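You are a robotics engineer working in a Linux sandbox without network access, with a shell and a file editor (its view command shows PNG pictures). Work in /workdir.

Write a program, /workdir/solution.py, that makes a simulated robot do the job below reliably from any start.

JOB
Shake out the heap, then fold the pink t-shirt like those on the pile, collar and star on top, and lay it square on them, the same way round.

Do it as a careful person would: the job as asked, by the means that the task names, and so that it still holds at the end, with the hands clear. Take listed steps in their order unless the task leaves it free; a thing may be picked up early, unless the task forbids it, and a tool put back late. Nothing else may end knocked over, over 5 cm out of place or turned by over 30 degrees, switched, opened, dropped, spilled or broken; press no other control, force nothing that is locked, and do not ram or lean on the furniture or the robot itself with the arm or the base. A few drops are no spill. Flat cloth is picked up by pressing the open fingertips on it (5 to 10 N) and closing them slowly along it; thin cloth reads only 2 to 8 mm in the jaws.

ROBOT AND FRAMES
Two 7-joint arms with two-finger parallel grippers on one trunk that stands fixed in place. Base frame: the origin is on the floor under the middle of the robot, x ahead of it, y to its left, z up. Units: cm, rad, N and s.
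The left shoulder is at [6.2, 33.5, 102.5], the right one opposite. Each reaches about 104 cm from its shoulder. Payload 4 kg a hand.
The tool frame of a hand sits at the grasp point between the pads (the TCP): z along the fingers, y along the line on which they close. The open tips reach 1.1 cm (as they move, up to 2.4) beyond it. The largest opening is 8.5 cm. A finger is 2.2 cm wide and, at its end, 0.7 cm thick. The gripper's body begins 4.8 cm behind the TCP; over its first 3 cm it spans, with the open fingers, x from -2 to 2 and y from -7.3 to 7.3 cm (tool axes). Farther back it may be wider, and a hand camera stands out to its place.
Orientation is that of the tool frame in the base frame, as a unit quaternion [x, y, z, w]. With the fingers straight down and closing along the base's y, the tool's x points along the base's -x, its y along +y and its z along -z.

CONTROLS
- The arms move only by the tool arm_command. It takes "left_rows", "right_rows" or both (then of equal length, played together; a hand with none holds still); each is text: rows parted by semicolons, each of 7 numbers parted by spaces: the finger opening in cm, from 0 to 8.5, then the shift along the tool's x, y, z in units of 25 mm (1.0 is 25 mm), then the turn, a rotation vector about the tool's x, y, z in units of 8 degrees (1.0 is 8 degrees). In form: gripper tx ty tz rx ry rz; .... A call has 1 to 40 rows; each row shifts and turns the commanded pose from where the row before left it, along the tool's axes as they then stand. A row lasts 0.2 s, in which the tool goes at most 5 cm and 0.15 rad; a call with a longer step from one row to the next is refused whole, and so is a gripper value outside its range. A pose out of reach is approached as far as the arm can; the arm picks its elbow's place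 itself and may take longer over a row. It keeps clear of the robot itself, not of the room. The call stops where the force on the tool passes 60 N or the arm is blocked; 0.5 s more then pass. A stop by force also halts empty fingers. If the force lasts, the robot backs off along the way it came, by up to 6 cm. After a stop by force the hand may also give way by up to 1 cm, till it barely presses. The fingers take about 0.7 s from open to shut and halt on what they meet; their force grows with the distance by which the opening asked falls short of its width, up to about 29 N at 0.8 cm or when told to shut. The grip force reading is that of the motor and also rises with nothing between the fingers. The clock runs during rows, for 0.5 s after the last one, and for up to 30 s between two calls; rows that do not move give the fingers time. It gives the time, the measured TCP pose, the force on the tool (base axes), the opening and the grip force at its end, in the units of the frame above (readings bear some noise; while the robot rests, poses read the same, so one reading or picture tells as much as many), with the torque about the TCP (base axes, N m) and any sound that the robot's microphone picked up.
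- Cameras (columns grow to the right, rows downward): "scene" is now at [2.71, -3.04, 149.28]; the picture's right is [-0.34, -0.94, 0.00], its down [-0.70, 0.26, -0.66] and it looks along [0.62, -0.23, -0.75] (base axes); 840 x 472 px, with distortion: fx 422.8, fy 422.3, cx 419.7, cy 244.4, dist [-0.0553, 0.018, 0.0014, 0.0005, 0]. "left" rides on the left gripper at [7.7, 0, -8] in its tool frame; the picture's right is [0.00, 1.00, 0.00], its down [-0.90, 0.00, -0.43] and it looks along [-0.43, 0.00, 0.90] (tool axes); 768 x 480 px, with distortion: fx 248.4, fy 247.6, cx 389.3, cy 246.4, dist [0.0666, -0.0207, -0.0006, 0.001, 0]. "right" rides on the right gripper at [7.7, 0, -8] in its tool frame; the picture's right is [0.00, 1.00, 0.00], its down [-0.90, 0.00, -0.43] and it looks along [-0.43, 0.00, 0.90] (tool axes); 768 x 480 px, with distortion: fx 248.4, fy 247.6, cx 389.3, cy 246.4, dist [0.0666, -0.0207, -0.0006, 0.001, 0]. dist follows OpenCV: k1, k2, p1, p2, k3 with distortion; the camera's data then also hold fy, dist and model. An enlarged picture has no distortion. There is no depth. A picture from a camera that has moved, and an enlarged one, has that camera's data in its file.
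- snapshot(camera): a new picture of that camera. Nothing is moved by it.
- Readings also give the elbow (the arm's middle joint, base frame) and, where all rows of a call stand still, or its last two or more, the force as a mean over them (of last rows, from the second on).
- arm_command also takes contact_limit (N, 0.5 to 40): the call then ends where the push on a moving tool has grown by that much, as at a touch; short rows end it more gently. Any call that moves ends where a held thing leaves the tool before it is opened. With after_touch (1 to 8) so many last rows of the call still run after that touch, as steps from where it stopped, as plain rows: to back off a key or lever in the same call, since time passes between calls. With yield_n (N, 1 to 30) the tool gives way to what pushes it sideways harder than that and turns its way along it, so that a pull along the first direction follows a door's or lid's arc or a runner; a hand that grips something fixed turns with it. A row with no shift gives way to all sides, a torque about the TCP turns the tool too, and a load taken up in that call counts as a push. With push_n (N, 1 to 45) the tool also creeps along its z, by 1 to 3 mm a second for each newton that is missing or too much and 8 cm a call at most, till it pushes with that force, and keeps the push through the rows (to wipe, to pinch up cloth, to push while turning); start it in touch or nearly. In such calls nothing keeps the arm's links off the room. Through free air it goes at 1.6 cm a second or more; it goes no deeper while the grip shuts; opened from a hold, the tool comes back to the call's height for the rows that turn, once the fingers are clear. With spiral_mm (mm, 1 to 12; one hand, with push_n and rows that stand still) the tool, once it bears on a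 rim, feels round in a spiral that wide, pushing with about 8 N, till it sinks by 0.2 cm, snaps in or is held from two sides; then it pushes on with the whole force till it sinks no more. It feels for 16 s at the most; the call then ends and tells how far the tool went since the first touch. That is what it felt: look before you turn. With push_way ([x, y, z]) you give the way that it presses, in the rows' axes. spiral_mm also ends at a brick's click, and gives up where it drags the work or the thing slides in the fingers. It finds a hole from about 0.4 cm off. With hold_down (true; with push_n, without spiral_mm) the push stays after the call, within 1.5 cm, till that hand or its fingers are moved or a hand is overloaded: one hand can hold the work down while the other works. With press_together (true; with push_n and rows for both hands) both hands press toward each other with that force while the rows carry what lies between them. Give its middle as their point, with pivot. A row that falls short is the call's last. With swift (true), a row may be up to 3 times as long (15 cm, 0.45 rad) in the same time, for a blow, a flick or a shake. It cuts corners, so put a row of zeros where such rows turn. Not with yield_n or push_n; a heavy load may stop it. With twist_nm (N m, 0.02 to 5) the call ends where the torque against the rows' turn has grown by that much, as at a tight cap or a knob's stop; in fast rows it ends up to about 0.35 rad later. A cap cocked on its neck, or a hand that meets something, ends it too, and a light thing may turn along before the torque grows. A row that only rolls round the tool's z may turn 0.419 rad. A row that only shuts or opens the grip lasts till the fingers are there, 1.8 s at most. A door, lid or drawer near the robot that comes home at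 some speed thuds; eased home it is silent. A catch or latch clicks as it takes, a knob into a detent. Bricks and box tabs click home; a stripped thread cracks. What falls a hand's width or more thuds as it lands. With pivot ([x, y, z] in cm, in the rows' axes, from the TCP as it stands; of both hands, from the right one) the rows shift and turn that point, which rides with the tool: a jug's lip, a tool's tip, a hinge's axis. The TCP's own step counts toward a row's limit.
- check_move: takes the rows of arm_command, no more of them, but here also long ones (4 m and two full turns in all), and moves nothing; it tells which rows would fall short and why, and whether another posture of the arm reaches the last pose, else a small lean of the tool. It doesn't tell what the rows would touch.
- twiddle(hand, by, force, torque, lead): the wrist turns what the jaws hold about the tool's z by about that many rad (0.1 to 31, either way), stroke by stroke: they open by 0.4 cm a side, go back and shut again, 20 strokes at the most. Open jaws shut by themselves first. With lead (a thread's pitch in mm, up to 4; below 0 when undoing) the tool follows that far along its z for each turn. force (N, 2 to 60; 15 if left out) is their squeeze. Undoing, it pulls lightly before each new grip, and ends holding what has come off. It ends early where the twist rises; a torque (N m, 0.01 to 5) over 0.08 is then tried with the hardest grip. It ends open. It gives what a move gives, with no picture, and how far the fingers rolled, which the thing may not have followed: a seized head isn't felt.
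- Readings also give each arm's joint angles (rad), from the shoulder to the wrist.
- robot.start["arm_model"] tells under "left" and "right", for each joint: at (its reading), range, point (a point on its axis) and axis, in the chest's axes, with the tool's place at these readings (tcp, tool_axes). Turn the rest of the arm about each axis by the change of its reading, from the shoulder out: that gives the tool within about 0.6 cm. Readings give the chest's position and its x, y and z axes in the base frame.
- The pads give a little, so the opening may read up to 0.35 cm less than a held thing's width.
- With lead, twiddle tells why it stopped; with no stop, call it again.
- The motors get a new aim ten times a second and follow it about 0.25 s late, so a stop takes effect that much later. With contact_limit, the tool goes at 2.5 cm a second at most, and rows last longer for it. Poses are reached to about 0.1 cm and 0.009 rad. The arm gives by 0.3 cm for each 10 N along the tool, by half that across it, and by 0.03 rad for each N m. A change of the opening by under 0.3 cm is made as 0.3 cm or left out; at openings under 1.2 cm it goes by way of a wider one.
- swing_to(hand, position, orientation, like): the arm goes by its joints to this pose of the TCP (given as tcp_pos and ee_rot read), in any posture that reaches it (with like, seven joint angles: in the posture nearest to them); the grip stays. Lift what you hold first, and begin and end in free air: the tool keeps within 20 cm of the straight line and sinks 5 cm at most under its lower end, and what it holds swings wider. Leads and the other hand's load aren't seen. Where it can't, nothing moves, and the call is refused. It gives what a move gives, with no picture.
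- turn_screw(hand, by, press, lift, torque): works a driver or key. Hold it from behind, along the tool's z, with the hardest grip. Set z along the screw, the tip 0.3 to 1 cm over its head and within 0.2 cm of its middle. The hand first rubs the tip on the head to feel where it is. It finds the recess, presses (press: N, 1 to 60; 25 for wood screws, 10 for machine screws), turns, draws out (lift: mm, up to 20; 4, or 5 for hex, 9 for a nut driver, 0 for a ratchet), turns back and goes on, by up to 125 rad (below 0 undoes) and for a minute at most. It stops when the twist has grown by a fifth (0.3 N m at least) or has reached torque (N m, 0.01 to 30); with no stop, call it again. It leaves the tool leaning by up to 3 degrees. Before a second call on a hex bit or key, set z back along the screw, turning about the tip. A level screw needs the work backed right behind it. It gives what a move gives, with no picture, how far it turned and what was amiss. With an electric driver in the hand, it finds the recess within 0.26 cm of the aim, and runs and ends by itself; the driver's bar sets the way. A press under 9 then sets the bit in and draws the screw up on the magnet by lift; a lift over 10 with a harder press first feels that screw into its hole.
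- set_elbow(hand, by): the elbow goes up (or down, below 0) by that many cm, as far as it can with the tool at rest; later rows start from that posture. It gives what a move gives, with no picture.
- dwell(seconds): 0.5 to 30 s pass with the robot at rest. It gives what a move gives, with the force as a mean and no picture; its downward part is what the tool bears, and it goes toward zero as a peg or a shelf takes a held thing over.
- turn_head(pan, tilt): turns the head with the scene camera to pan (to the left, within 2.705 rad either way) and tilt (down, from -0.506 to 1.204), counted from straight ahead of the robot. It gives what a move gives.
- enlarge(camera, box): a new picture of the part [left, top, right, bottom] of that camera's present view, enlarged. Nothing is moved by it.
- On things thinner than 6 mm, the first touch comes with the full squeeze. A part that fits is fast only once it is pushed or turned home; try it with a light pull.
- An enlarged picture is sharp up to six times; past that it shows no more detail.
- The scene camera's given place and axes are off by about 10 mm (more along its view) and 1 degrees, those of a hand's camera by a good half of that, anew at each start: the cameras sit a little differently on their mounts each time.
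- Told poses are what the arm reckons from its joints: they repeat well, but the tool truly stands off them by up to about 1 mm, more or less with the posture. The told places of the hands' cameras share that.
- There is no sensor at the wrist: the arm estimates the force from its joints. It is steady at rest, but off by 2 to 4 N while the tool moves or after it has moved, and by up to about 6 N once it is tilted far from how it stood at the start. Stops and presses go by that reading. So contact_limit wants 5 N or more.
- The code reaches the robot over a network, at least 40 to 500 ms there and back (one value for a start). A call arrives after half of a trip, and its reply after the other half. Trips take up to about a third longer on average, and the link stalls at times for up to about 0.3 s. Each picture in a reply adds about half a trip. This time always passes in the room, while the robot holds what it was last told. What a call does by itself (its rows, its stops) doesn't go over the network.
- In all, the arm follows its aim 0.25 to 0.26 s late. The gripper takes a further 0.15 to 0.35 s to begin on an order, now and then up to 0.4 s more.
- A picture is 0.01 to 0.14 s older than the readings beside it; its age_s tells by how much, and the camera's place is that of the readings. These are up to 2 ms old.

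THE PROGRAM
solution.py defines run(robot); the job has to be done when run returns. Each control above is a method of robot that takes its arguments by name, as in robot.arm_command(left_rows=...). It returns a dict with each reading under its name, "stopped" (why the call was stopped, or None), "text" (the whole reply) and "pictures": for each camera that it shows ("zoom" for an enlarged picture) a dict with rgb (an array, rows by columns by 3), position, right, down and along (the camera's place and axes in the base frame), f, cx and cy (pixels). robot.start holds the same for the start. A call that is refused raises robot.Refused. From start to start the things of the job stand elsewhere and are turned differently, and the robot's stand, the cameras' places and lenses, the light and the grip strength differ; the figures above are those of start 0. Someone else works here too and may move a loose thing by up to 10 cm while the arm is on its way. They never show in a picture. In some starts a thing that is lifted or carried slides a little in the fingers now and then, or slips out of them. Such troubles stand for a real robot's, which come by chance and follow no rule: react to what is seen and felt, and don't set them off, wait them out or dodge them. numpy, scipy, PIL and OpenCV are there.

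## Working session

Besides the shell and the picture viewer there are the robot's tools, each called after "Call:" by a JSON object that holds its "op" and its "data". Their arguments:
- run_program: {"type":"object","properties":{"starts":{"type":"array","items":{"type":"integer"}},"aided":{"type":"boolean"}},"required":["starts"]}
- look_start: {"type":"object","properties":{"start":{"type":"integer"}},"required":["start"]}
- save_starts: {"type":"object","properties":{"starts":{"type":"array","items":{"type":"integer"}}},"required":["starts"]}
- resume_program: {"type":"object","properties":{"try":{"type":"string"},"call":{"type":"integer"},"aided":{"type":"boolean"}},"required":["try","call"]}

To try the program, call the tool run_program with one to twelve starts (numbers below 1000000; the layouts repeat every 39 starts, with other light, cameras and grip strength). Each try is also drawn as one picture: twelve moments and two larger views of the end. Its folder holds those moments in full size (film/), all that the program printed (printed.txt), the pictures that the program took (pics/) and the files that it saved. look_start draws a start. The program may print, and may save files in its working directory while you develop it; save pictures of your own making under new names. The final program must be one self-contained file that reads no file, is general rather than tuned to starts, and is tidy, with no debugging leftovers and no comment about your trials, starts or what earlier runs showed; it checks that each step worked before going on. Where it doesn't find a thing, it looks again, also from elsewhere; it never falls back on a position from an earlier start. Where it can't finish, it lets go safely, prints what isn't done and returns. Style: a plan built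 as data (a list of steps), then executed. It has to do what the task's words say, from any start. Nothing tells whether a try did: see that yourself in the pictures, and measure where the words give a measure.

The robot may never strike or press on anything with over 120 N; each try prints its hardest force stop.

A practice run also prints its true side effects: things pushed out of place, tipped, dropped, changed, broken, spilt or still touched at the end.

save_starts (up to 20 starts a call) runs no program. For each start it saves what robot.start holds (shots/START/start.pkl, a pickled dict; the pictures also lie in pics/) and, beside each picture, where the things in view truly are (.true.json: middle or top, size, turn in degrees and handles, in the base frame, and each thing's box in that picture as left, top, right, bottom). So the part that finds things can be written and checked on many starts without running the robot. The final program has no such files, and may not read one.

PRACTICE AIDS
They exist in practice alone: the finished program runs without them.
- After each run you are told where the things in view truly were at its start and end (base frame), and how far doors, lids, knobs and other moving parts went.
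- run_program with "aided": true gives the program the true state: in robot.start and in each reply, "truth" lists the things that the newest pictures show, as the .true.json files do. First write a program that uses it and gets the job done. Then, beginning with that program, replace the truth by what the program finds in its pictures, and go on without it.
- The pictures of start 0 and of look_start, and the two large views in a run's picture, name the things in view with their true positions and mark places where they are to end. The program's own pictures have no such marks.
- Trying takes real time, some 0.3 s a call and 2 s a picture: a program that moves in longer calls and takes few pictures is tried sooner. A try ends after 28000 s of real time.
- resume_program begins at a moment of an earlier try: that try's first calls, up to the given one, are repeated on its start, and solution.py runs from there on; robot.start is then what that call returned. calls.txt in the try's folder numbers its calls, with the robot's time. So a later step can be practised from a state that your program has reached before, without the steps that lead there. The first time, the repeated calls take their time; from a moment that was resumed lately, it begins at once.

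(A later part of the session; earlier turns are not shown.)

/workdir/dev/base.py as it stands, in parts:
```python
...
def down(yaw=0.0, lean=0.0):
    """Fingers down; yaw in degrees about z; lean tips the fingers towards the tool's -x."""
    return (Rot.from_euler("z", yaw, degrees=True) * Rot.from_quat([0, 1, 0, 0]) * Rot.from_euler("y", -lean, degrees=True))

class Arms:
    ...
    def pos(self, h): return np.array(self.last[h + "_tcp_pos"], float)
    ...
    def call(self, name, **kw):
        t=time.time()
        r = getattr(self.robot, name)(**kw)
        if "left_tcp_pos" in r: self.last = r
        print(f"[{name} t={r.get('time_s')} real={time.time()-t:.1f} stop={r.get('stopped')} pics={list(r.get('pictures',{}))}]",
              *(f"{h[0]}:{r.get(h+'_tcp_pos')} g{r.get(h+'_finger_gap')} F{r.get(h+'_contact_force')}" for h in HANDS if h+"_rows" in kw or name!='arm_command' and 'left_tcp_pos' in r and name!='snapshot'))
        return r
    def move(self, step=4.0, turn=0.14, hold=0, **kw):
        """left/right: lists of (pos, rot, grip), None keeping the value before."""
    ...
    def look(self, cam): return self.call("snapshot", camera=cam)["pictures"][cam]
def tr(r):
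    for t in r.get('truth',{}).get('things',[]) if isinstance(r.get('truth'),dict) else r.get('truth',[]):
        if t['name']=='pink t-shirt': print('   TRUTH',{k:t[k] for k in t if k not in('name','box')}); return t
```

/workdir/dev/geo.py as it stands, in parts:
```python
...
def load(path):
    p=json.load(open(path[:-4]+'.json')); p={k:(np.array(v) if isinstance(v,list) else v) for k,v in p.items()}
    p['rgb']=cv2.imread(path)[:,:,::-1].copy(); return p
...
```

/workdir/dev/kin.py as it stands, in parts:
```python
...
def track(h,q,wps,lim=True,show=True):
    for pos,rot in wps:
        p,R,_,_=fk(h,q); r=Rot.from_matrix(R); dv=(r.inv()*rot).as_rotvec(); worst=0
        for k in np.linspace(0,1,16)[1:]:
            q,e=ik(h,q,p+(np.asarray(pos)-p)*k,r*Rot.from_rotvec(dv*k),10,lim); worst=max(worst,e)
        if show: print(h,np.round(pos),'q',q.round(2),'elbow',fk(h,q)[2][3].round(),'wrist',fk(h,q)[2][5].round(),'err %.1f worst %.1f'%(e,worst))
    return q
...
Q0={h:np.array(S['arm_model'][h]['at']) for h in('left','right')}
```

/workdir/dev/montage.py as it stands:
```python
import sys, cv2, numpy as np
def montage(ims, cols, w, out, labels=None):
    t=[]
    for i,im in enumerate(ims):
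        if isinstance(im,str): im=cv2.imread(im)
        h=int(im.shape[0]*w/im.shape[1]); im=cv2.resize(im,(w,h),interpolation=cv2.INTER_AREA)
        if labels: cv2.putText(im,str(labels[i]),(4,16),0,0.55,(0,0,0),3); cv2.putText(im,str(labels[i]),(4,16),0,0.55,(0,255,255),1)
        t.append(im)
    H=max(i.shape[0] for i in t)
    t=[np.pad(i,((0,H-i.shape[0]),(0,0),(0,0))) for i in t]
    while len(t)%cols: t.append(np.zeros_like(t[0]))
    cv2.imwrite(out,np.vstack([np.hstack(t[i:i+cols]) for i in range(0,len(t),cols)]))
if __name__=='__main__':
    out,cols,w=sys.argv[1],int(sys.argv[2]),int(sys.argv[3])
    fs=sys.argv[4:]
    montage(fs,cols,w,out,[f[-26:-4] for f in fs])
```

View /workdir/view/a.png

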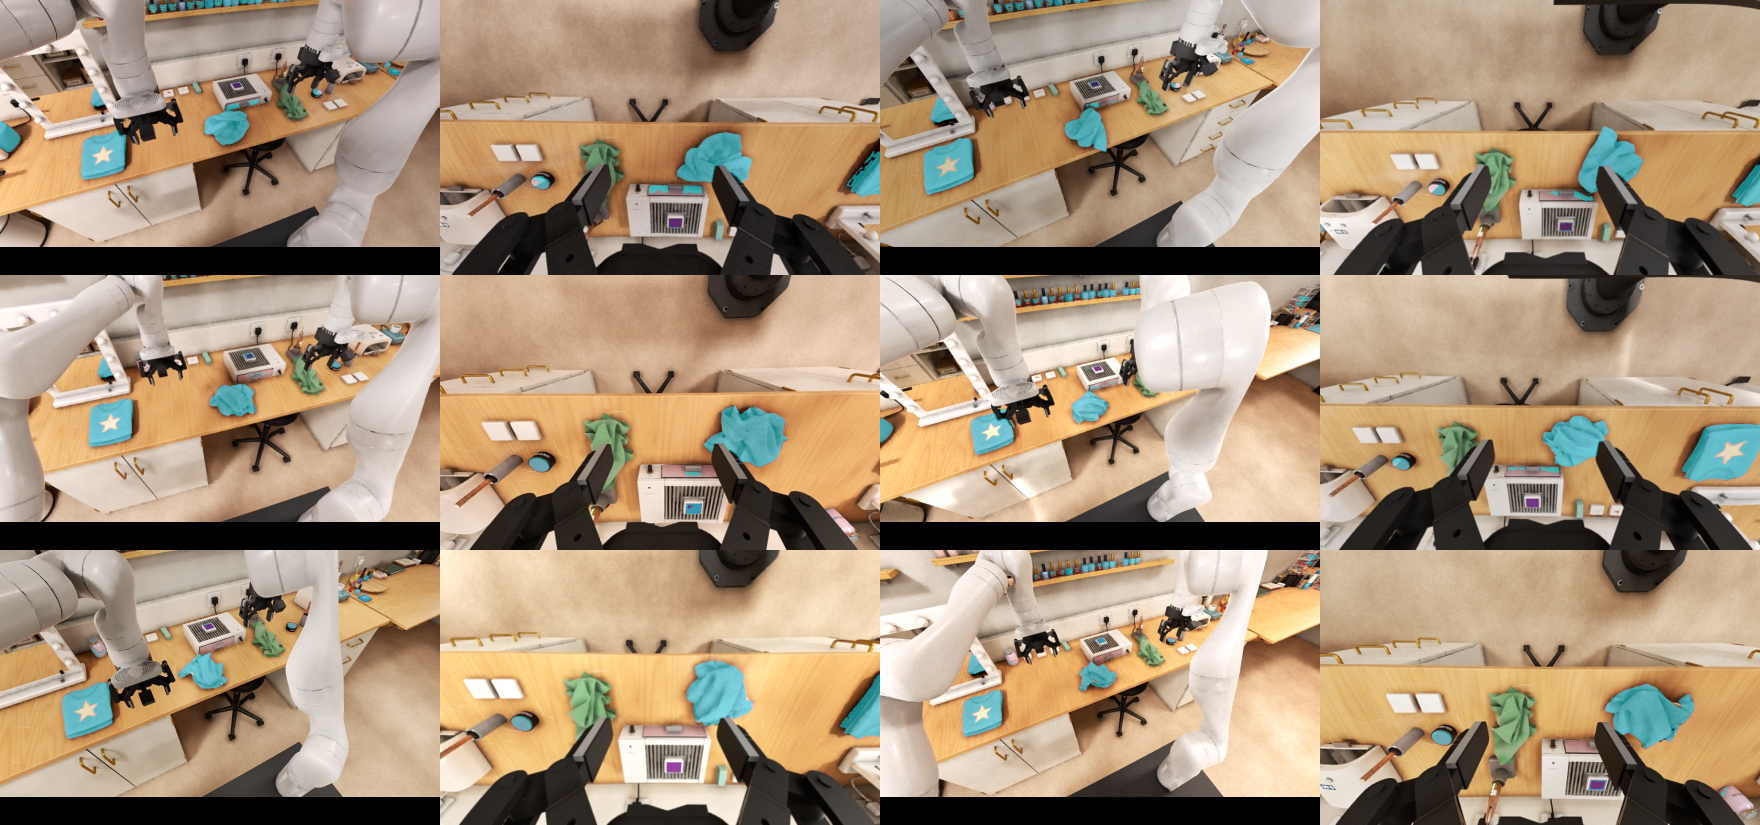

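```bash
cd /workdir; cat > dev/vis.py <<'E'
def project(p,P):
    d=np.asarray(P,np.float32)-np.asarray(p['position'],np.float32)
    z=d@np.asarray(p['along'],np.float32); zz=np.maximum(z,1e-3); x=d@np.asarray(p['right'],np.float32)/zz; y=d@np.asarray(p['down'],np.float32)/zz
    k=p.get('dist'); r2=x*x+y*y; bad=(z<=1e-3)|(r2>3.6); r2=np.minimum(r2,4)
    if k is not None:
        s=1+k[0]*r2+k[1]*r2*r2
        x,y=x*s+2*k[2]*x*y+k[3]*(r2+2*x*x), y*s+k[2]*(r2+2*y*y)+2*k[3]*x*y
    return np.stack([np.where(bad,-1e4,p['cx']+p['f']*x),np.where(bad,-1e4,p['cy']+p.get('fy',p['f'])*y)],-1).astype(np.float32)
def pink(p):
    hsv=cv2.cvtColor(cv2.GaussianBlur(p['rgb'],(0,0),1).astype(np.float32)/255,cv2.COLOR_RGB2HSV)
    h=(hsv[...,0]+180)%360-180
    m=((h>-55)&(h<6)&(hsv[...,1]>.22)&(hsv[...,2]>.12)).astype(np.uint8)
    return cv2.morphologyEx(m,cv2.MORPH_OPEN,np.ones((3,3),np.uint8))
def inside(p,m,P):
    uv=np.rint(project(p,P)).astype(int)
    ok=(uv[...,0]>=0)&(uv[...,0]<m.shape[1])&(uv[...,1]>=0)&(uv[...,1]<m.shape[0])
    return ok&(m[uv[...,1].clip(0,m.shape[0]-1),uv[...,0].clip(0,m.shape[1]-1)]>0)
def lowest(views,c,r,z0,z1,s):
    """views: (picture, slack px)"""
    from scipy import ndimage
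    G=np.mgrid[c[0]-r:c[0]+r:s,c[1]-r:c[1]+r:s,z0:z1:s]; P=np.moveaxis(G,0,-1).reshape(-1,3)
    idx=np.arange(len(P))
    for p,slack in views:
        m=pink(p)
        if slack: m=cv2.dilate(m,cv2.getStructuringElement(cv2.MORPH_ELLIPSE,(2*slack+1,)*2))
        idx=idx[inside(p,m,P[idx])]
    if not len(idx): return None
    V=np.zeros(len(P),bool); V[idx]=True
    lab,n=ndimage.label(V.reshape(G.shape[1:]),np.ones((3,3,3)))
    Q=P[lab.ravel()==np.argmax(np.bincount(lab.ravel())[1:])+1]
    zl=Q[:,2].min(); B=Q[Q[:,2]<zl+2.5]
    print('   hull',len(Q),'low',round(zl,1),'mean',B.mean(0).round(1),'ext',np.ptp(B,axis=0).round(1))
    return np.r_[B[:,:2].mean(0),zl]
E
cat > dev/e2.py <<'E'
def run(robot):
    A=Arms(robot)
    t=tr(robot.start)
    c=np.array(t['centre'])
    AX=np.array([64.,-6.]); YAW={'left':-60,'right':55}
    way=lambda h: np.array([np.cos(np.radians(YAW[h])),np.sin(np.radians(YAW[h])),0])
    view=lambda h,z=116: (np.r_[AX,z]-24*way(h),down(YAW[h],60),8.5)
    top=lambda h,z=150: (np.r_[AX,z],down(YAW[h],85))
    A.call('turn_head',pan=-0.1,tilt=0.62)
    A.move(left=view('left'), right=[([c[0],c[1],92],down(40),4.0)],step=12,turn=.3,swift=True)
    A.look('right')
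    A.move(right=([c[0],c[1],82.0],),step=4)
    A.move(right=(None,None,0.0))
    def shake(h,n=3):
        p=top(h)[0]
        return [(p+[0,0,-13],),(p,)]*n
    holder,taker='right','left'
    A.move(right=[([c[0],c[1]+4,105],down(45,20)),top('right')],step=9,turn=.28,swift=True)
    for cycle in range(3):
        tr(A.call('snapshot',camera='scene'))
        A.move(**{holder:shake(holder)},step=14,swift=True,hold=5)
        s=A.look('scene'); r=A.call('snapshot',camera=taker); t=tr(r); v=r['pictures'][taker]
        if A.last[holder+'_finger_gap']<0.1 and t['top_z']<100: print('lost'); return
        tip=lowest([(v,1),(s,5)],AX,14,79,135,.8)
        if tip is None: tip=np.r_[AX,130]
        length=A.pos(holder)[2]-tip[2]
        print('   tip',tip,'length',length)
        drop=max(0,tip[2]-108); tip[2]-=drop
        A.move(**{taker:(tip-10*way(taker)+[0,0,5],down(YAW[taker],60)),holder:(A.pos(holder)-[0,0,drop],)},step=6,swift=True,hold=2)
        s=A.look('scene'); r=A.call('snapshot',camera=taker); t=tr(r); v2=r['pictures'][taker]
        tip2=lowest([(v2,0),(s,5)],tip,9,max(78.5,tip[2]-9),tip[2]+12,.4)
        if tip2 is None: print('no tip'); return
        length=A.pos(holder)[2]-tip2[2]
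        print('   tip',tip2,'length',length)
        g=tip2+[0,0,2.3]
        A.move(**{taker:[(g-4*way(taker),),(g,)]},step=4)
        A.look(taker)
        A.move(**{taker:(None,None,0.0)})
        tr(A.call('snapshot',camera=taker))
        if cycle==2: break
        A.move(**{holder:[(None,),(None,),(None,None,8.5),(None,),(None,),(None,),(A.pos(holder)-18*way(holder),),view(holder)],
                  taker:[(A.pos(taker)-8*way(taker)+[0,0,4],),(None,),(None,),(None,),(None,),(None,),(A.pos(taker)-4*way(taker)+[0,0,20],),top(taker)]},step=10,turn=.28,swift=True)
        holder,taker=taker,holder
    span=min(length-4,60)
    yc=-3
    both=lambda x,z,sp,lean: dict(left=([x,yc+sp/2,z],down(-45,lean)),right=([x,yc-sp/2,z],down(45,lean)))
    A.move(**both(62,128,span,60),step=7,swift=True,hold=2)
    tr(A.call('snapshot',camera='scene'))
    seq=[both(62,116,span-4,60),both(62,128,span,60)]*3
    A.move(left=[s['left'] for s in seq],right=[s['right'] for s in seq],step=14,swift=True,hold=3)
    tr(A.call('snapshot',camera='scene'))
    seq=[both(44,122,span,40),both(44,92,span,20),both(70,85,span,20),both(70,82,span,20)]
    A.move(left=[s['left'] for s in seq],right=[s['right'] for s in seq],step=7,swift=True)
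    tr(A.call('snapshot',camera='scene'))
    A.move(left=[(None,None,5),(None,),(None,),(None,),(A.pos('left')+[0,0,12],),([50,10,122],down(0),8.5)],right=[(None,None,5),(None,),(None,),(None,),(A.pos('right')+[0,0,12],),([50,-40,115],down(0),8.5)],step=9,turn=.28,swift=True)
    tr(A.call('snapshot',camera='scene')); A.look('left'); A.look('right')
    A.call('enlarge',camera='scene',box=[250,230,590,472])
E
cat dev/base.py dev/vis.py dev/e2.py > solution.py
python3 - <<'E'
import sys; sys.path.insert(0,'dev')
from kin import *; from base import down
AX=np.array([64.,-6.]); YAW={'left':-60,'right':55}
way=lambda h: np.array([np.cos(np.radians(YAW[h])),np.sin(np.radians(YAW[h])),0])
view=lambda h,z=116: (np.r_[AX,z]-24*way(h),down(YAW[h],60))
top=lambda h,z=150: (np.r_[AX,z],down(YAW[h],85))
low=lambda h:(np.r_[AX,90],down(YAW[h],60))
for h,s in(('right',-1),('left',1)):
    w=[([61,-26.8,82],down(40)),([61,-22,105],down(45,20)),top(h),view(h),low(h),top(h)] if h=='right' else [view(h),low(h),top(h),view(h),low(h)]
    w+=[([x,-3+s*29,z],down(-45*s,l)) for x,z,l in((62,128,60),(44,122,40),(44,92,20),(70,82,20))]
    track(h,Q0[h],w)
E
cat > dev/fake.py <<'E'
"""Kinematic stand-in to catch coding errors without the simulator."""
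import pickle, json, copy, numpy as np
from scipy.spatial.transform import Rotation as Rot
class Fake:
    class Refused(Exception): pass
    def __init__(s,n=0):
        s.start=pickle.load(open(f'/workdir/shots/{n}/start.pkl','rb')); s.start['truth']=json.load(open(f'/workdir/shots/{n}/pics/000_scene.true.json'))['things']
        s.r=copy.deepcopy(s.start); s.t=0
    def out(s): s.r['time_s']=round(s.t,1); return copy.deepcopy(s.r)
    def arm_command(s,swift=False,**k):
        for h in('left','right'):
            if h+'_rows' in k:
                p=np.array(s.r[h+'_tcp_pos']); R=Rot.from_quat(s.r[h+'_ee_rot']); rows=[list(map(float,x.split())) for x in k[h+'_rows'].split(';')]
                assert len(rows)<=40
                for r in rows:
                    f=3 if swift else 1
                    assert 0<=r[0]<=8.5 and np.linalg.norm(r[1:4])*2.5<=5*f+1e-3 and np.radians(np.linalg.norm(r[4:])*8)<=.15*f+1e-4,r
                    p=p+R.apply(np.array(r[1:4])*2.5); R=R*Rot.from_rotvec(np.radians(np.array(r[4:])*8))
                s.r[h+'_tcp_pos']=list(p.round(2).tolist()); s.r[h+'_ee_rot']=list(R.as_quat()); s.r[h+'_finger_gap']=max(r[0],.3)
        s.t+=.6+.2*len(rows); return s.out()
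    def __getattr__(s,n): return lambda **k: s.out()
E
python3 - <<'E' | tail -12 | cut -c1-150
import sys; sys.path.insert(0,'dev')
from fake import *
import solution
solution.lowest(
 [(Fake().start['pictures']['left'],1),(Fake().start['pictures']['scene'],5)],[62,-27],14,79,135,.8)
solution.lowest=lambda *a: np.array([64,-6,92.])
solution.run(Fake())
E
```

```text
right [ 61. -27.  82.] q [ 0.44  0.86  0.61  1.43 -0.53  1.02 -2.16] elbow [ 35. -20. 130.] wrist [ 61. -27. 113.] err 0.0 worst 0.0
right [ 61 -22 105] q [ 0.45  0.45  0.6   1.39 -0.56  1.18 -2.12] elbow [ 23. -25. 140.] wrist [ 54. -29. 134.] err 0.0 worst 0.0
right [ 64.  -6. 150.] q [ 0.32  0.25  0.42  1.03 -1.4   1.08 -1.98] elbow [ 16. -30. 143.] wrist [ 46. -31. 153.] err 0.0 worst 0.0
right [ 50. -26. 116.] q [ 0.07  0.09  0.59  1.92 -1.16  1.31 -1.23] elbow [ 10. -33. 144.] wrist [ 35. -48. 131.] err 0.0 worst 0.0
right [64. -6. 90.] q [ 0.34  0.76  0.33  1.93 -2.    0.97 -0.62] elbow [ 34. -24. 133.] wrist [ 49. -28. 105.] err 0.0 worst 0.0
right [ 64.  -6. 150.] q [ 0.31  0.25  0.41  1.03 -1.4   1.08 -1.98] elbow [ 16. -30. 143.] wrist [ 46. -31. 153.] err 0.0 worst 0.0
right [ 62 -32 128] q [-0.01  0.25  0.6   1.35 -1.18  1.42 -1.68] elbow [ 17. -34. 143.] wrist [ 43. -51. 143.] err 0.0 worst 0.0
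right [ 44 -32 122] q [ 0.12 -0.13  0.53  1.64 -0.59  1.37 -1.9 ] elbow [  1. -34. 144.] wrist [ 30. -46. 146.] err 0.0 worst 0.0
right [ 44 -32  92] q [ 0.15  0.23  0.44  2.16 -0.64  0.7  -1.61] elbow [ 16. -32. 143.] wrist [ 36. -39. 121.] err 0.0 worst 0.0
right [ 70 -32  82] q [ 0.09  0.88  0.38  1.37 -0.78  0.86 -1.72] elbow [ 38. -31. 129.] wrist [ 62. -39. 111.] err 0.0 worst 0.0
left [ 52.  15. 116.] q [-0.97  1.13 -2.11  1.87  1.05  0.85  3.02] elbow [ 26.  65. 121.] wrist [ 39.  38. 131.] err 0.6 worst 2.9
left [64. -6. 90.] q [-0.34  1.39 -1.42  1.74  2.1   0.46  2.35] elbow [ 45.  48. 111.] wrist [ 51.  17. 105.] err 0.0 worst 0.0
left [ 64.  -6. 150.] q [-0.11  0.92 -2.22  0.84  1.37  0.95  3.02] elbow [ 39.  38. 128.] wrist [ 49.  21. 153.] err 3.5 worst 3.5
left [ 52.  15. 116.] q [-0.82  1.3  -2.3   1.87  1.28  1.12  2.88] elbow [ 32.  64. 114.] wrist [ 39.  38. 131.] err 0.0 worst 0.0
left [64. -6. 90.] q [-0.32  1.66 -1.74  1.74  2.07  0.78  2.64] elbow [45. 48. 99.] wrist [ 51.  17. 105.] err 0.0 worst 0.0
left [ 62  26 128] q [-0.84  1.14 -2.37  1.39  1.25  1.32  3.02] elbow [ 30.  62. 121.] wrist [ 43.  45. 143.] err 0.7 worst 0.7
left [ 44  26 122] q [-1.03  0.98 -2.49  1.66  0.98  1.58  2.78] elbow [ 22.  64. 126.] wrist [ 30.  40. 146.] err 0.0 worst 0.0
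left [44 26 92] q [-0.87  1.23 -1.94  2.14  1.27  1.38  2.56] elbow [ 30.  64. 117.] wrist [ 37.  33. 121.] err 0.0 worst 0.0
left [70 26 82] q [-0.55  1.51 -1.71  1.35  1.54  1.37  3.02] elbow [ 41.  56. 106.] wrist [ 63.  34. 111.] err 2.8 worst 2.8
[arm_command t=36.6 real=0.0 stop=None pics=['scene', 'right', 'left']] l:[62.0, 24.0, 128.0] g0.3 F[0.0, 0.0, 0.0] r:[62.0, -30.0, 128.0] g0.3 F[0.0,
[snapshot t=36.6 real=0.0 stop=None pics=['scene', 'right', 'left']]
   TRUTH {'centre': [61.0, -26.8, 79.7], 'corners': [[69.1, -35.2, 77.8], [69.8, -18.4, 77.7], [57.6, -17.6, 80.7], [48.2, -31.1, 76.8]], 'top_z': 84.
[arm_command t=39.8 real=0.0 stop=None pics=['scene', 'right', 'left']] l:[70.0, 24.0, 82.0] g0.3 F[0.0, 0.0, 0.0] r:[70.0, -30.0, 82.0] g0.3 F[0.0, 0
[snapshot t=39.8 real=0.0 stop=None pics=['scene', 'right', 'left']]
   TRUTH {'centre': [61.0, -26.8, 79.7], 'corners': [[69.1, -35.2, 77.8], [69.8, -18.4, 77.7], [57.6, -17.6, 80.7], [48.2, -31.1, 76.8]], 'top_z': 84.
[arm_command t=42.6 real=0.0 stop=None pics=['scene', 'right', 'left']] l:[50.0, 10.0, 122.0] g8.5 F[0.0, 0.0, 0.0] r:[50.0, -40.0, 115.0] g8.5 F[0.0,
[snapshot t=42.6 real=0.0 stop=None pics=['scene', 'right', 'left']]
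   TRUTH {'centre': [61.0, -26.8, 79.7], 'corners': [[69.1, -35.2, 77.8], [69.8, -18.4, 77.7], [57.6, -17.6, 80.7], [48.2, -31.1, 76.8]], 'top_z': 84.
[snapshot t=42.6 real=0.0 stop=None pics=['scene', 'right', 'left']]
[snapshot t=42.6 real=0.0 stop=None pics=['scene', 'right', 'left']]
[enlarge t=42.6 real=0.0 stop=None pics=['scene', 'right', 'left']] l:[50.0, 10.0, 122.0] g8.5 F[0.0, 0.0, 0.0] r:[50.0, -40.0, 115.0] g8.5 F[0.0, 0.0
```

```bash
cd /workdir; python3 - <<'E'
s=open('dev/e2.py').read()
s=s.replace("""    A.move(left=view('left'), right=[([c[0],c[1],92],down(40),4.0)],step=12,turn=.3,swift=True)""",
"""    A.move(left=[([50,14,114],down(100)),([50,16,116],down(200)),([50,16,116],down(300)),view('left')], right=[(None,),(None,),(None,),([c[0],c[1],92],down(40),4.0)],step=12,turn=.4,swift=True)""")
open('dev/e2.py','w').write(s)
import sys; sys.path.insert(0,'dev')
from kin import *; from base import down
AX=np.array([64.,-6.]); YAW={'left':-60,'right':55}
way=lambda h: np.array([np.cos(np.radians(YAW[h])),np.sin(np.radians(YAW[h])),0])
view=lambda h,z=116: (np.r_[AX,z]-24*way(h),down(YAW[h],60))
top=lambda h,z=150: (np.r_[AX,z],down(YAW[h],85))
low=lambda h:(np.r_[AX,90],down(YAW[h],60))
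h='left';s=1
w=[([50,14,114],down(100)),([50,16,116],down(200)),([50,16,116],down(300)),view(h),low(h),top(h),view(h),low(h)]
w+=[([x,-3+s*29,z],down(-45*s,l)) for x,z,l in((62,128,60),(44,122,40),(44,92,20),(70,82,20))]+[([50,10,122],down(-30))]
track(h,Q0[h],w)
E
sed -i 's/\[50,10,122\],down(0)/[50,10,122],down(-35)/; s/\[50,-40,115\],down(0)/[50,-40,115],down(20)/' dev/e2.py
cat dev/base.py dev/vis.py dev/e2.py > solution.py; python3 -c "import solution"
```

```text
left [ 50  14 114] q [ 0.42  0.41  0.02  1.04 -0.01  1.69  1.  ] elbow [ 22.  27. 141.] wrist [ 50.  14. 145.] err 0.0 worst 0.0
left [ 50  16 116] q [ 0.57  0.4   0.36  1.   -0.14  1.76 -0.61] elbow [ 20.  25. 141.] wrist [ 50.  16. 147.] err 0.0 worst 0.0
left [ 50  16 116] q [ 0.75  0.43  0.71  1.01 -0.29  1.78 -2.24] elbow [ 20.  21. 140.] wrist [ 50.  16. 147.] err 0.0 worst 0.0
left [ 52.  15. 116.] q [ 0.48  0.11  0.71  1.91 -1.24  1.15 -1.31] elbow [ 11.  31. 144.] wrist [ 39.  38. 131.] err 0.0 worst 0.0
left [64. -6. 90.] q [ 0.64  0.84  0.47  1.78 -2.07  0.95 -0.79] elbow [ 32.  15. 130.] wrist [ 51.  17. 105.] err 0.0 worst 0.0
left [ 64.  -6. 150.] q [ 0.6   0.38  0.6   0.88 -1.45  1.02 -2.07] elbow [ 19.  25. 141.] wrist [ 49.  21. 153.] err 0.0 worst 0.0
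left [ 52.  15. 116.] q [ 0.47  0.11  0.7   1.91 -1.24  1.14 -1.31] elbow [ 11.  31. 144.] wrist [ 39.  38. 131.] err 0.0 worst 0.0
left [64. -6. 90.] q [ 0.63  0.84  0.46  1.78 -2.06  0.94 -0.79] elbow [ 32.  15. 130.] wrist [ 51.  17. 105.] err 0.0 worst 0.0
left [ 62  26 128] q [ 0.31  0.21  0.81  1.43 -1.18  1.31 -1.72] elbow [ 15.  31. 144.] wrist [ 43.  45. 143.] err 0.0 worst 0.0
left [ 44  26 122] q [ 0.48 -0.21  0.59  1.69 -0.44  1.2  -2.17] elbow [ -1.  38. 144.] wrist [ 30.  40. 146.] err 0.0 worst 0.0
left [44 26 92] q [ 0.46  0.22  0.58  2.18 -0.67  0.65 -1.76] elbow [ 15.  29. 143.] wrist [ 36.  34. 121.] err 0.0 worst 0.0
left [70 26 82] q [ 0.25  0.88  0.49  1.39 -0.87  0.86 -1.76] elbow [ 38.  25. 129.] wrist [ 62.  34. 111.] err 0.0 worst 0.0
left [ 50  10 122] q [ 0.72  0.57  0.75  0.56 -0.44  2.01 -2.9 ] elbow [ 24.  18. 138.] wrist [ 50.  10. 153.] err 4.9 worst 4.9
```

Call:
{"op": "run_program", "data": {"starts": [0,5,9], "aided": true}}

```text
start 0: the program ran to its end; ended at 86 s after 52 calls; force stops 0; side effects: none; picture: runs/004_start0/film.png
truly, at the start (base frame, cm): pink t-shirt middle [61.0, -26.8, 79.7], its own corners (two of the hem, then the upper outer ends) [[60.2, -27.4, 77.1], [66.0, -26.6, 77.1], [70.0, -26.2, 77.2], [51.9, -27.9, 77.1]], the middle of its top edge [70.5, -31.9, 77.3], 24% lying open; dust extractor switch middle [73.1, -54.0, 79.9], turned to -18.0 degrees (shut -18.0, open 18.0); green towel middle [66.1, -65.9, 79.7], its own corners [[68.4, -59.2, 77.3], [55.0, -66.3, 77.3], [56.1, -64.7, 81.3], [81.4, -66.7, 80.5]], 23% lying open
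truly, at the end (base frame, cm): pink t-shirt middle [68.8, -4.5, 78.7], its own corners (two of the hem, then the upper outer ends) [[69.3, 10.9, 80.5], [69.3, 9.5, 77.7], [57.6, -13.5, 78.4], [56.7, -15.5, 77.3]], the middle of its top edge [75.4, -19.8, 77.7], 35% lying open; dust extractor switch middle [73.1, -54.0, 79.9], turned to -18.0 degrees (shut -18.0, open 18.0)
truly, parts that move: dust extractor switch turns from -18 (shut) to 18 (open) degrees: -18 at the start, -18 to -18 on the way, -18 at the end; dust extractor drawer slides from 0 (shut) to 160 (open) mm: -0 at the start, -0 to -0 on the way, -0 at the end; make-up mirror switch turns from -18 (shut) to 18 (open) degrees: -18 at the start, -18 to -18 on the way, -18 at the end
one real=5.2 stop=None pics=['left']]
   TRUTH {'centre': [66.3, -4.3, 129.2], 'corners': [[61.9, -9.8, 140.2], [73.3, -7.2, 109.5], [71.8, 0.2, 115.3], [60.7, -1.1, 126.8]], 'top_z': 143.6, 'own_corners': [[67.7, -4.8, 111.9], [71.2, -7.8, 108.9], [65.4, -7.9, 125.9], [62.0, -5.2, 124.4]], 'lies_open': 0.09, 'neck': [63.6, -6.9, 136.8]}
[arm_command t=71.5 real=34.1 stop=None pics=[]] l:[61.96, 10.52, 127.98] g0.24 F[-0.3, -0.9, -0.1] r:[62.03, -16.44, 128.03] g0.32 F[-1.0, 0.7, -2.0]
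[snapshot t=None real=3.2 stop=None pics=['scene']]
   TRUTH {'centre': [62.7, -5.3, 125.7], 'corners': [[59.8, -19.3, 130.5], [66.0, -16.2, 129.9], [67.7, 11.7, 126.2], [58.4, 12.0, 132.2]], 'top_z': 133.6, 'own_corners': [[60.8, 10.0, 130.0], [63.4, 8.0, 127.5], [64.1, -14.0, 113.9], [60.0, -14.9, 113.5]], 'lies_open': 0.24, 'neck': [61.0, -17.7, 127.1]}
[arm_command t=76.1 real=53.9 stop=None pics=[]] l:[61.97, 10.41, 128.01] g0.24 F[0.0, -0.7, -0.1] r:[62.01, -16.44, 127.88] g0.32 F[-0.7, 0.9, -3.1]
[snapshot t=None real=3.0 stop=None pics=['scene']]
   TRUTH {'centre': [62.7, -5.1, 125.2], 'corners': [[59.8, -19.2, 130.4], [65.9, -15.8, 129.8], [68.0, 11.1, 125.5], [59.7, 13.1, 129.7]], 'top_z': 133.2, 'own_corners': [[60.8, 9.9, 130.1], [63.4, 7.9, 127.6], [64.0, -13.4, 113.6], [61.4, -14.3, 112.9]], 'lies_open': 0.25, 'neck': [61.1, -17.6, 127.0]}
[arm_command t=79.8 real=44.6 stop=None pics=[]] l:[69.98, 10.54, 81.93] g0.24 F[0.0, -0.7, 0.2] r:[70.05, -16.5, 82.06] g0.32 F[1.4, 2.0, -2.5]
[snapshot t=None real=3.8 stop=None pics=['scene']]
   TRUTH {'centre': [68.4, -4.5, 79.8], 'corners': [[69.0, -18.7, 82.8], [75.1, 11.8, 78.2], [72.4, 13.8, 78.5], [55.6, -14.6, 78.0]], 'top_z': 87.5, 'own_corners': [[69.9, 8.9, 83.9], [70.7, 8.6, 79.8], [57.7, -13.5, 78.4], [56.8, -15.6, 77.4]], 'lies_open': 0.3, 'neck': [68.9, -17.8, 82.4]}
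[arm_command t=84.8 real=38.0 stop=None pics=[]] l:[49.99, 10.18, 122.09] g8.52 F[0.1, -0.9, -2.0] r:[50.12, -40.07, 114.85] g8.52 F[0.0, -0.6, -0.6]
[snapshot t=None real=2.3 stop=None pics=['scene']]
   TRUTH {'centre': [68.8, -4.5, 78.7], 'corners': [[74.7, -20.4, 78.0], [76.3, 13.8, 79.6], [69.5, 13.6, 79.9], [55.5, -14.5, 77.9]], 'top_z': 83.3, 'own_corners': [[69.3, 10.9, 80.5], [69.3, 9.5, 77.7], [57.6, -13.5, 78.4], [56.7, -15.5, 77.3]], 'lies_open': 0.35, 'neck': [75.4, -19.8, 77.7]}
[snapshot t=None real=4.8 stop=None pics=['left']]
[snapshot t=None real=5.3 stop=None pics=['right']]
[enlarge t=None real=4.9 stop=None pics=['zoom']]

start 5: the program ran to its end; ended at 87 s after 52 calls; force stops 0; side effects: none; picture: runs/004_start5/film.png
truly, at the start (base frame, cm): pink t-shirt middle [61.9, -27.3, 79.8], its own corners (two of the hem, then the upper outer ends) [[57.7, -32.3, 77.2], [66.9, -33.2, 77.2], [70.6, -31.5, 77.1], [52.6, -28.0, 77.1]], the middle of its top edge [67.9, -19.0, 77.2], 21% lying open; green towel middle [66.1, -66.0, 79.7], its own corners [[68.4, -59.3, 77.3], [55.0, -66.3, 77.3], [56.0, -64.8, 81.3], [81.4, -66.7, 80.4]], 23% lying open; dust extractor switch middle [73.1, -54.0, 79.9], turned to -18.0 degrees (shut -18.0, open 18.0)
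truly, at the end (base frame, cm): pink t-shirt middle [64.7, -3.3, 77.8], its own corners (two of the hem, then the upper outer ends) [[56.2, -8.4, 77.6], [70.9, -23.6, 78.2], [48.6, -13.3, 71.5], [68.6, 18.1, 77.1]], the middle of its top edge [55.8, 9.8, 77.2], 55% lying open; dust extractor switch middle [73.1, -54.0, 79.9], turned to -18.0 degrees (shut -18.0, open 18.0)
truly, parts that move: dust extractor switch turns from -18 (shut) to 18 (open) degrees: -18 at the start, -18 to -18 on the way, -18 at the end; dust extractor drawer slides from 0 (shut) to 160 (open) mm: -0 at the start, -0 to -0 on the way, -0 at the end; make-up mirror switch turns from -18 (shut) to 18 (open) degrees: -18 at the start, -18 to -18 on the way, -18 at the end
t=None real=5.4 stop=None pics=['left']]
   TRUTH {'centre': [67.1, -7.2, 129.2], 'corners': [[62.6, -13.3, 114.5], [74.0, -13.6, 111.9], [69.3, -0.1, 127.1], [56.6, -2.4, 132.9]], 'top_z': 152.4, 'own_corners': [[56.7, -3.5, 132.6], [64.9, -4.9, 148.8], [62.1, -3.5, 120.1], [70.1, -7.2, 110.0]], 'lies_open': 0.12, 'neck': [63.0, -8.6, 113.2]}
[arm_command t=72.1 real=31.8 stop=None pics=[]] l:[61.94, 15.96, 128.06] g0.16 F[-0.8, -3.0, 4.0] r:[62.08, -21.95, 127.97] g0.29 F[1.8, -1.8, -0.4]
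[snapshot t=None real=4.3 stop=None pics=['scene']]
   TRUTH {'centre': [62.7, -2.6, 120.2], 'corners': [[60.7, -23.5, 128.2], [64.8, -22.1, 127.2], [60.7, 17.8, 129.5], [58.3, 19.6, 128.2]], 'top_z': 132.5, 'own_corners': [[58.4, -7.1, 111.3], [62.7, -21.5, 126.4], [65.0, -11.5, 98.9], [58.8, 18.3, 127.8]], 'lies_open': 0.2, 'neck': [62.8, 10.2, 113.1]}
[arm_command t=76.4 real=62.7 stop=None pics=[]] l:[62.08, 15.94, 127.99] g0.16 F[-0.4, -4.1, 2.9] r:[61.99, -22.03, 128.03] g0.29 F[2.1, -1.7, -1.6]
[snapshot t=None real=5.5 stop=None pics=['scene']]
   TRUTH {'centre': [62.6, -2.7, 119.8], 'corners': [[60.6, -23.6, 128.3], [64.8, -22.0, 127.3], [64.2, 14.5, 128.9], [58.5, 19.6, 128.3]], 'top_z': 132.2, 'own_corners': [[59.2, -7.4, 110.9], [62.6, -21.5, 126.4], [65.2, -12.0, 98.8], [58.9, 18.3, 127.7]], 'lies_open': 0.2, 'neck': [64.1, 10.1, 112.2]}
[arm_command t=80.8 real=68.5 stop=None pics=[]] l:[69.93, 15.98, 81.95] g0.16 F[-0.6, -1.1, 2.7] r:[69.98, -21.69, 82.05] g0.33 F[1.3, -0.4, 0.0]
[snapshot t=None real=3.7 stop=None pics=['scene']]
   TRUTH {'centre': [64.4, -3.3, 78.5], 'corners': [[49.1, -15.7, 76.2], [72.1, -21.9, 82.3], [69.4, 17.0, 85.1], [50.7, 7.7, 77.2]], 'top_z': 86.6, 'own_corners': [[56.2, -8.4, 77.6], [69.7, -22.0, 80.3], [48.9, -13.3, 71.5], [67.4, 17.9, 84.3]], 'lies_open': 0.52, 'neck': [55.8, 9.8, 77.2]}
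[arm_command t=86.3 real=29.2 stop=None pics=[]] l:[50.02, 10.09, 122.01] g8.52 F[-0.9, -0.1, 1.3] r:[50.09, -40.02, 114.91] g8.52 F[1.7, 0.7, 0.0]
[snapshot t=None real=3.1 stop=None pics=['scene']]
   TRUTH {'centre': [64.7, -3.3, 77.8], 'corners': [[49.1, -15.7, 76.2], [74.9, -24.7, 80.1], [72.5, 17.7, 79.1], [50.7, 7.7, 77.2]], 'top_z': 82.6, 'own_corners': [[56.2, -8.4, 77.6], [70.9, -23.6, 78.2], [48.6, -13.3, 71.5], [68.6, 18.1, 77.1]], 'lies_open': 0.55, 'neck': [55.8, 9.8, 77.2]}
[snapshot t=None real=4.4 stop=None pics=['left']]
[snapshot t=None real=5.2 stop=None pics=['right']]
[enlarge t=None real=4.5 stop=None pics=['zoom']]

start 9: the program ran to its end; ended at 82 s after 52 calls; force stops 0; side effects: none; picture: runs/004_start9/film.png
truly, at the start (base frame, cm): pink t-shirt middle [62.0, -25.7, 79.8], its own corners (two of the hem, then the upper outer ends) [[57.3, -21.1, 77.2], [55.7, -30.1, 77.2], [57.1, -34.0, 77.1], [62.0, -16.3, 77.1]], the middle of its top edge [69.8, -32.2, 77.2], 20% lying open; dust extractor switch middle [73.1, -54.0, 79.9], turned to -18.0 degrees (shut -18.0, open 18.0); green towel middle [66.1, -65.9, 79.7], its own corners [[68.4, -59.2, 77.3], [55.0, -66.3, 77.3], [56.1, -64.7, 81.3], [81.4, -66.7, 80.4]], 23% lying open; folded pink t-shirt middle [67.7, 35.7, 80.1], turned -90.0 degrees; worn gel swatch middle [84.2, -40.5, 84.7], turned -90.0 degrees
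truly, at the end (base frame, cm): pink t-shirt middle [70.0, -4.3, 78.3], its own corners (two of the hem, then the upper outer ends) [[52.2, -5.6, 77.6], [67.1, -22.3, 77.2], [71.9, -21.2, 77.1], [65.7, 18.4, 77.1]], the middle of its top edge [62.0, 1.0, 77.2], 45% lying open; dust extractor switch middle [73.1, -54.0, 79.9], turned to -18.0 degrees (shut -18.0, open 18.0)
truly, parts that move: dust extractor switch turns from -18 (shut) to 18 (open) degrees: -18 at the start, -18 to -18 on the way, -18 at the end; dust extractor drawer slides from 0 (shut) to 160 (open) mm: -0 at the start, -0 to -0 on the way, -0 at the end; make-up mirror switch turns from -18 (shut) to 18 (open) degrees: -18 at the start, -18 to -18 on the way, -18 at the end
shot t=None real=5.5 stop=None pics=['left']]
   TRUTH {'centre': [64.1, -3.3, 133.6], 'corners': [[67.6, -11.5, 129.4], [70.3, -3.4, 138.5], [63.7, 2.9, 110.8], [57.1, -1.8, 122.2]], 'top_z': 151.1, 'own_corners': [[69.5, -11.1, 127.8], [62.7, -6.9, 144.3], [65.3, -4.4, 148.3], [63.2, 1.8, 107.4]], 'lies_open': 0.1, 'neck': [62.6, -7.3, 127.2]}
[arm_command t=69.4 real=29.7 stop=None pics=[]] l:[62.02, 14.86, 128.07] g0.32 F[1.2, -1.1, -0.6] r:[62.0, -20.85, 128.0] g0.4 F[-2.2, 2.2, -1.2]
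[snapshot t=None real=2.4 stop=None pics=['scene']]
   TRUTH {'centre': [61.7, -4.0, 125.9], 'corners': [[59.8, -23.5, 127.7], [66.2, -21.1, 127.2], [59.5, 18.1, 127.6], [58.3, 17.6, 128.2]], 'top_z': 132.5, 'own_corners': [[60.1, -3.7, 109.8], [59.9, -22.2, 126.1], [63.7, -19.2, 128.3], [58.7, 17.3, 125.8]], 'lies_open': 0.26, 'neck': [60.8, 1.6, 119.3]}
[arm_command t=73.7 real=66.6 stop=None pics=[]] l:[62.04, 14.81, 127.97] g0.32 F[0.8, -1.4, -0.9] r:[62.01, -20.76, 128.02] g0.4 F[0.1, 2.0, -0.7]
[snapshot t=None real=3.4 stop=None pics=['scene']]
   TRUTH {'centre': [61.8, -4.2, 125.5], 'corners': [[59.9, -23.4, 127.7], [66.5, -21.1, 127.4], [59.5, 17.9, 127.6], [58.4, 17.4, 128.2]], 'top_z': 132.3, 'own_corners': [[60.4, -4.1, 109.3], [60.0, -22.1, 126.2], [63.8, -19.0, 128.4], [58.7, 17.1, 125.9]], 'lies_open': 0.26, 'neck': [61.1, 1.4, 118.9]}
[arm_command t=77.4 real=63.7 stop=None pics=[]] l:[69.88, 14.93, 81.94] g0.32 F[0.7, 0.2, -0.2] r:[70.15, -20.74, 81.96] g0.4 F[-1.1, -0.1, -1.0]
[snapshot t=None real=3.3 stop=None pics=['scene']]
   TRUTH {'centre': [70.0, -4.4, 79.5], 'corners': [[68.4, -23.1, 82.6], [78.7, -6.8, 78.3], [67.8, 17.7, 83.5], [52.2, -5.7, 77.6]], 'top_z': 86.7, 'own_corners': [[52.2, -5.7, 77.6], [67.7, -22.5, 82.1], [71.8, -19.2, 80.7], [66.3, 17.5, 83.0]], 'lies_open': 0.4, 'neck': [62.0, 1.0, 77.2]}
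[arm_command t=81.6 real=28.5 stop=None pics=[]] l:[49.86, 10.11, 122.02] g8.51 F[-0.7, -0.8, -0.7] r:[49.86, -39.94, 115.03] g8.51 F[-0.8, 0.5, 0.8]
[snapshot t=None real=2.3 stop=None pics=['scene']]
   TRUTH {'centre': [70.0, -4.3, 78.3], 'corners': [[74.2, -22.9, 78.1], [75.5, 12.6, 77.9], [66.4, 19.4, 77.7], [52.2, -5.6, 77.6]], 'top_z': 82.2, 'own_corners': [[52.2, -5.6, 77.6], [67.1, -22.3, 77.2], [71.9, -21.2, 77.1], [65.7, 18.4, 77.1]], 'lies_open': 0.45, 'neck': [62.0, 1.0, 77.2]}
[snapshot t=None real=4.3 stop=None pics=['left']]
[snapshot t=None real=4.9 stop=None pics=['right']]
[enlarge t=None real=4.5 stop=None pics=['zoom']]
```

```bash
cd /workdir; ls -la --time-style=full-iso runs/*/solution.py runs/*/printed.txt | cut -c30-
```

```text
6 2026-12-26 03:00:18.916358432 +0000 runs/003_start0/printed.txt
6 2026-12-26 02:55:22.680656824 +0000 runs/003_start0/solution.py
6 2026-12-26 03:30:30.552434844 +0000 runs/004_start0/printed.txt
8 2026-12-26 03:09:55.008424791 +0000 runs/004_start0/solution.py
1 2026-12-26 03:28:54.668430800 +0000 runs/004_start5/printed.txt
8 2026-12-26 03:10:02.971512607 +0000 runs/004_start5/solution.py
2 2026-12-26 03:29:02.036431110 +0000 runs/004_start9/printed.txt
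8 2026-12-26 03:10:03.154230578 +0000 runs/004_start9/solution.py
```

```bash
cd /workdir; python3 - <<'E'
import re
for l in open('runs/004_start5/printed.txt'):
    if l.startswith('[snap'): continue
    if 'TRUTH' in l:
        t=eval(l[9:]); print('      T',t['own_corners'],t['neck'])
    else: print(re.sub(r' F\[.*?\]| pics=\[\]|stop=None|arm_command ','',l.rstrip()))
E
ls runs/004_start5/pics/*.png | xargs -n1 basename | tr '\n' ' '; cd runs/004_start5/pics; python3 ../../../dev/montage.py /workdir/view/a.png 5 400 $(ls *.png | tail -n +4)
```

```text
      T [[57.7, -32.3, 77.2], [66.9, -33.2, 77.2], [70.6, -31.5, 77.1], [52.6, -28.0, 77.1]] [67.9, -19.0, 77.2]
[turn_head t=1.3 real=2.5 ] l:[54.09, -5.31, 107.4] g8.52 r:[41.23, -51.03, 107.91] g8.52
[t=8.7 real=17.6 ] l:[51.99, 14.84, 116.0] g8.52 r:[61.91, -27.36, 92.04] g4.0
[t=10.2 real=21.3 ] r:[61.92, -27.31, 82.11] g4.0
[t=15.8 real=168.6 ] r:[61.87, -27.35, 82.09] g0.44
[t=19.3 real=60.8 ] r:[64.22, -6.14, 149.96] g0.4
      T [[70.4, -4.9, 130.1], [69.6, -10.3, 143.9], [72.8, 0.6, 122.3], [67.5, -9.3, 113.6]] [63.4, 10.0, 119.5]
[t=24.4 real=41.8 ] r:[64.01, -6.04, 149.95] g0.4
      T [[70.1, -4.3, 130.0], [68.8, -9.5, 143.4], [70.8, -1.1, 121.7], [67.0, -8.9, 113.2]] [68.6, 6.9, 118.6]
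   hull 8269 low 113.4 mean [ 65.4  -6.  115. ] ext [13.6 18.4  2.4]
   tip [ 65.41016949  -5.97288136 113.4       ] length 36.54999999999998
[t=26.6 real=23.3 ] l:[60.42, 2.62, 113.02] g8.52 r:[64.02, -6.0, 144.57] g0.4
      T [[70.2, -4.3, 124.6], [68.8, -9.5, 138.0], [70.9, -0.8, 116.3], [66.8, -9.2, 107.8]] [68.6, 7.1, 113.2]
   hull 29998 low 107.4 mean [ 65.  -8. 109.] ext [13.6 14.   2.4]
   tip [ 65.00902924  -7.97782244 107.4       ] length 37.16999999999999
[t=28.5 real=16.8 ] l:[65.0, -7.94, 109.7] g8.52
[t=31.9 real=44.1 ] l:[65.02, -7.91, 109.78] g0.33
      T [[73.2, -7.1, 125.7], [69.5, -10.1, 139.0], [71.9, -4.8, 115.9], [72.8, -13.3, 109.7]] [69.0, -4.2, 110.9]
[t=36.1 real=54.6 ] l:[63.94, -6.09, 150.01] g0.33 r:[50.12, -25.61, 116.01] g8.52
      T [[62.7, -2.8, 115.1], [62.1, -12.3, 107.6], [72.7, -9.4, 121.9], [67.4, -10.8, 142.6]] [65.7, -5.4, 146.0]
[t=41.4 real=53.7 ] l:[64.03, -6.02, 149.92] g0.33
      T [[63.5, -2.3, 115.1], [62.3, -11.7, 107.2], [69.9, -6.2, 121.4], [66.8, -10.1, 142.0]] [64.8, -5.8, 146.1]
   hull 9924 low 105.4 mean [ 67.   -6.1 107.3] ext [12.8 11.2  2.4]
   tip [ 66.97777778  -6.07179487 105.4       ] length 44.51999999999998
[t=44.2 real=22.1 ] l:[64.04, -5.99, 149.92] g0.33 r:[61.31, -14.36, 110.42] g8.52
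      T [[63.5, -2.0, 115.2], [62.7, -11.5, 107.2], [70.2, -6.5, 121.4], [66.9, -10.0, 142.0]] [64.9, -5.8, 146.1]
   hull 10375 low 106.8 mean [ 64.1  -7.6 108.3] ext [10.4 13.6  2.4]
   tip [ 64.07422047  -7.60249316 106.8       ] length 43.119999999999976
[t=45.7 real=11.8 ] r:[64.04, -7.58, 109.1] g8.52
[t=51.6 real=55.1 ] r:[64.01, -7.56, 109.12] g0.33
      T [[63.7, -1.0, 115.3], [64.5, -7.0, 107.4], [71.3, -7.3, 121.5], [67.2, -9.8, 142.2]] [65.2, -5.7, 146.0]
[t=56.0 real=56.2 ] l:[51.84, 14.69, 115.99] g8.52 r:[63.95, -5.95, 150.05] g0.33
      T [[59.4, -8.8, 132.5], [64.8, -4.9, 148.9], [63.9, -7.1, 120.5], [67.6, 1.4, 109.6]] [64.8, -8.4, 113.2]
[t=61.0 real=44.4 ] r:[64.03, -5.99, 149.92] g0.33
      T [[59.4, -8.5, 132.2], [64.9, -4.9, 148.7], [63.6, -7.4, 120.1], [66.9, 0.8, 109.0]] [65.0, -8.4, 112.8]
   hull 11283 low 107.0 mean [ 73.5  -8.3 108.8] ext [11.2 19.2  2.4]
   tip [ 73.53009709  -8.34368932 107.        ] length 42.91999999999999
[t=63.5 real=25.5 ] l:[68.51, 0.26, 112.03] g8.52 r:[64.01, -5.99, 149.95] g0.33
      T [[59.4, -8.6, 132.2], [64.9, -4.9, 148.8], [63.6, -7.5, 120.1], [66.8, 0.8, 109.0]] [64.9, -8.4, 112.8]
   hull 32330 low 108.0 mean [ 72.6 -10.4 109.7] ext [17.2 17.6  2.4]
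   tip [ 72.61631398 -10.37790544 108.        ] length 41.94999999999999
[t=65.9 real=25.5 ] l:[72.61, -10.24, 110.32] g8.52
[t=69.9 real=55.6 ] l:[72.6, -10.34, 110.38] g0.2
      T [[56.7, -3.5, 132.6], [64.9, -4.9, 148.8], [62.1, -3.5, 120.1], [70.1, -7.2, 110.0]] [63.0, -8.6, 113.2]
[t=72.1 real=31.8 ] l:[61.94, 15.96, 128.06] g0.16 r:[62.08, -21.95, 127.97] g0.29
      T [[58.4, -7.1, 111.3], [62.7, -21.5, 126.4], [65.0, -11.5, 98.9], [58.8, 18.3, 127.8]] [62.8, 10.2, 113.1]
[t=76.4 real=62.7 ] l:[62.08, 15.94, 127.99] g0.16 r:[61.99, -22.03, 128.03] g0.29
      T [[59.2, -7.4, 110.9], [62.6, -21.5, 126.4], [65.2, -12.0, 98.8], [58.9, 18.3, 127.7]] [64.1, 10.1, 112.2]
[t=80.8 real=68.5 ] l:[69.93, 15.98, 81.95] g0.16 r:[69.98, -21.69, 82.05] g0.33
      T [[56.2, -8.4, 77.6], [69.7, -22.0, 80.3], [48.9, -13.3, 71.5], [67.4, 17.9, 84.3]] [55.8, 9.8, 77.2]
[t=86.3 real=29.2 ] l:[50.02, 10.09, 122.01] g8.52 r:[50.09, -40.02, 114.91] g8.52
      T [[56.2, -8.4, 77.6], [70.9, -23.6, 78.2], [48.6, -13.3, 71.5], [68.6, 18.1, 77.1]] [55.8, 9.8, 77.2]
[enlarge t=None real=4.5  pics=['zoom']]
000_left.png 000_right.png 000_scene.png 004_right.png 009_scene.png 011_scene.png 012_left.png 014_scene.png 015_left.png 017_left.png 020_left.png 022_scene.png 025_scene.png 026_right.png 028_scene.png 029_right.png 031_right.png 034_right.png 036_scene.png 038_scene.png 039_left.png 041_scene.png 042_left.png 044_left.png 047_left.png 049_scene.png 051_scene.png 053_scene.png 056_scene.png 057_left.png 058_right.png 059_zoom.png 
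```

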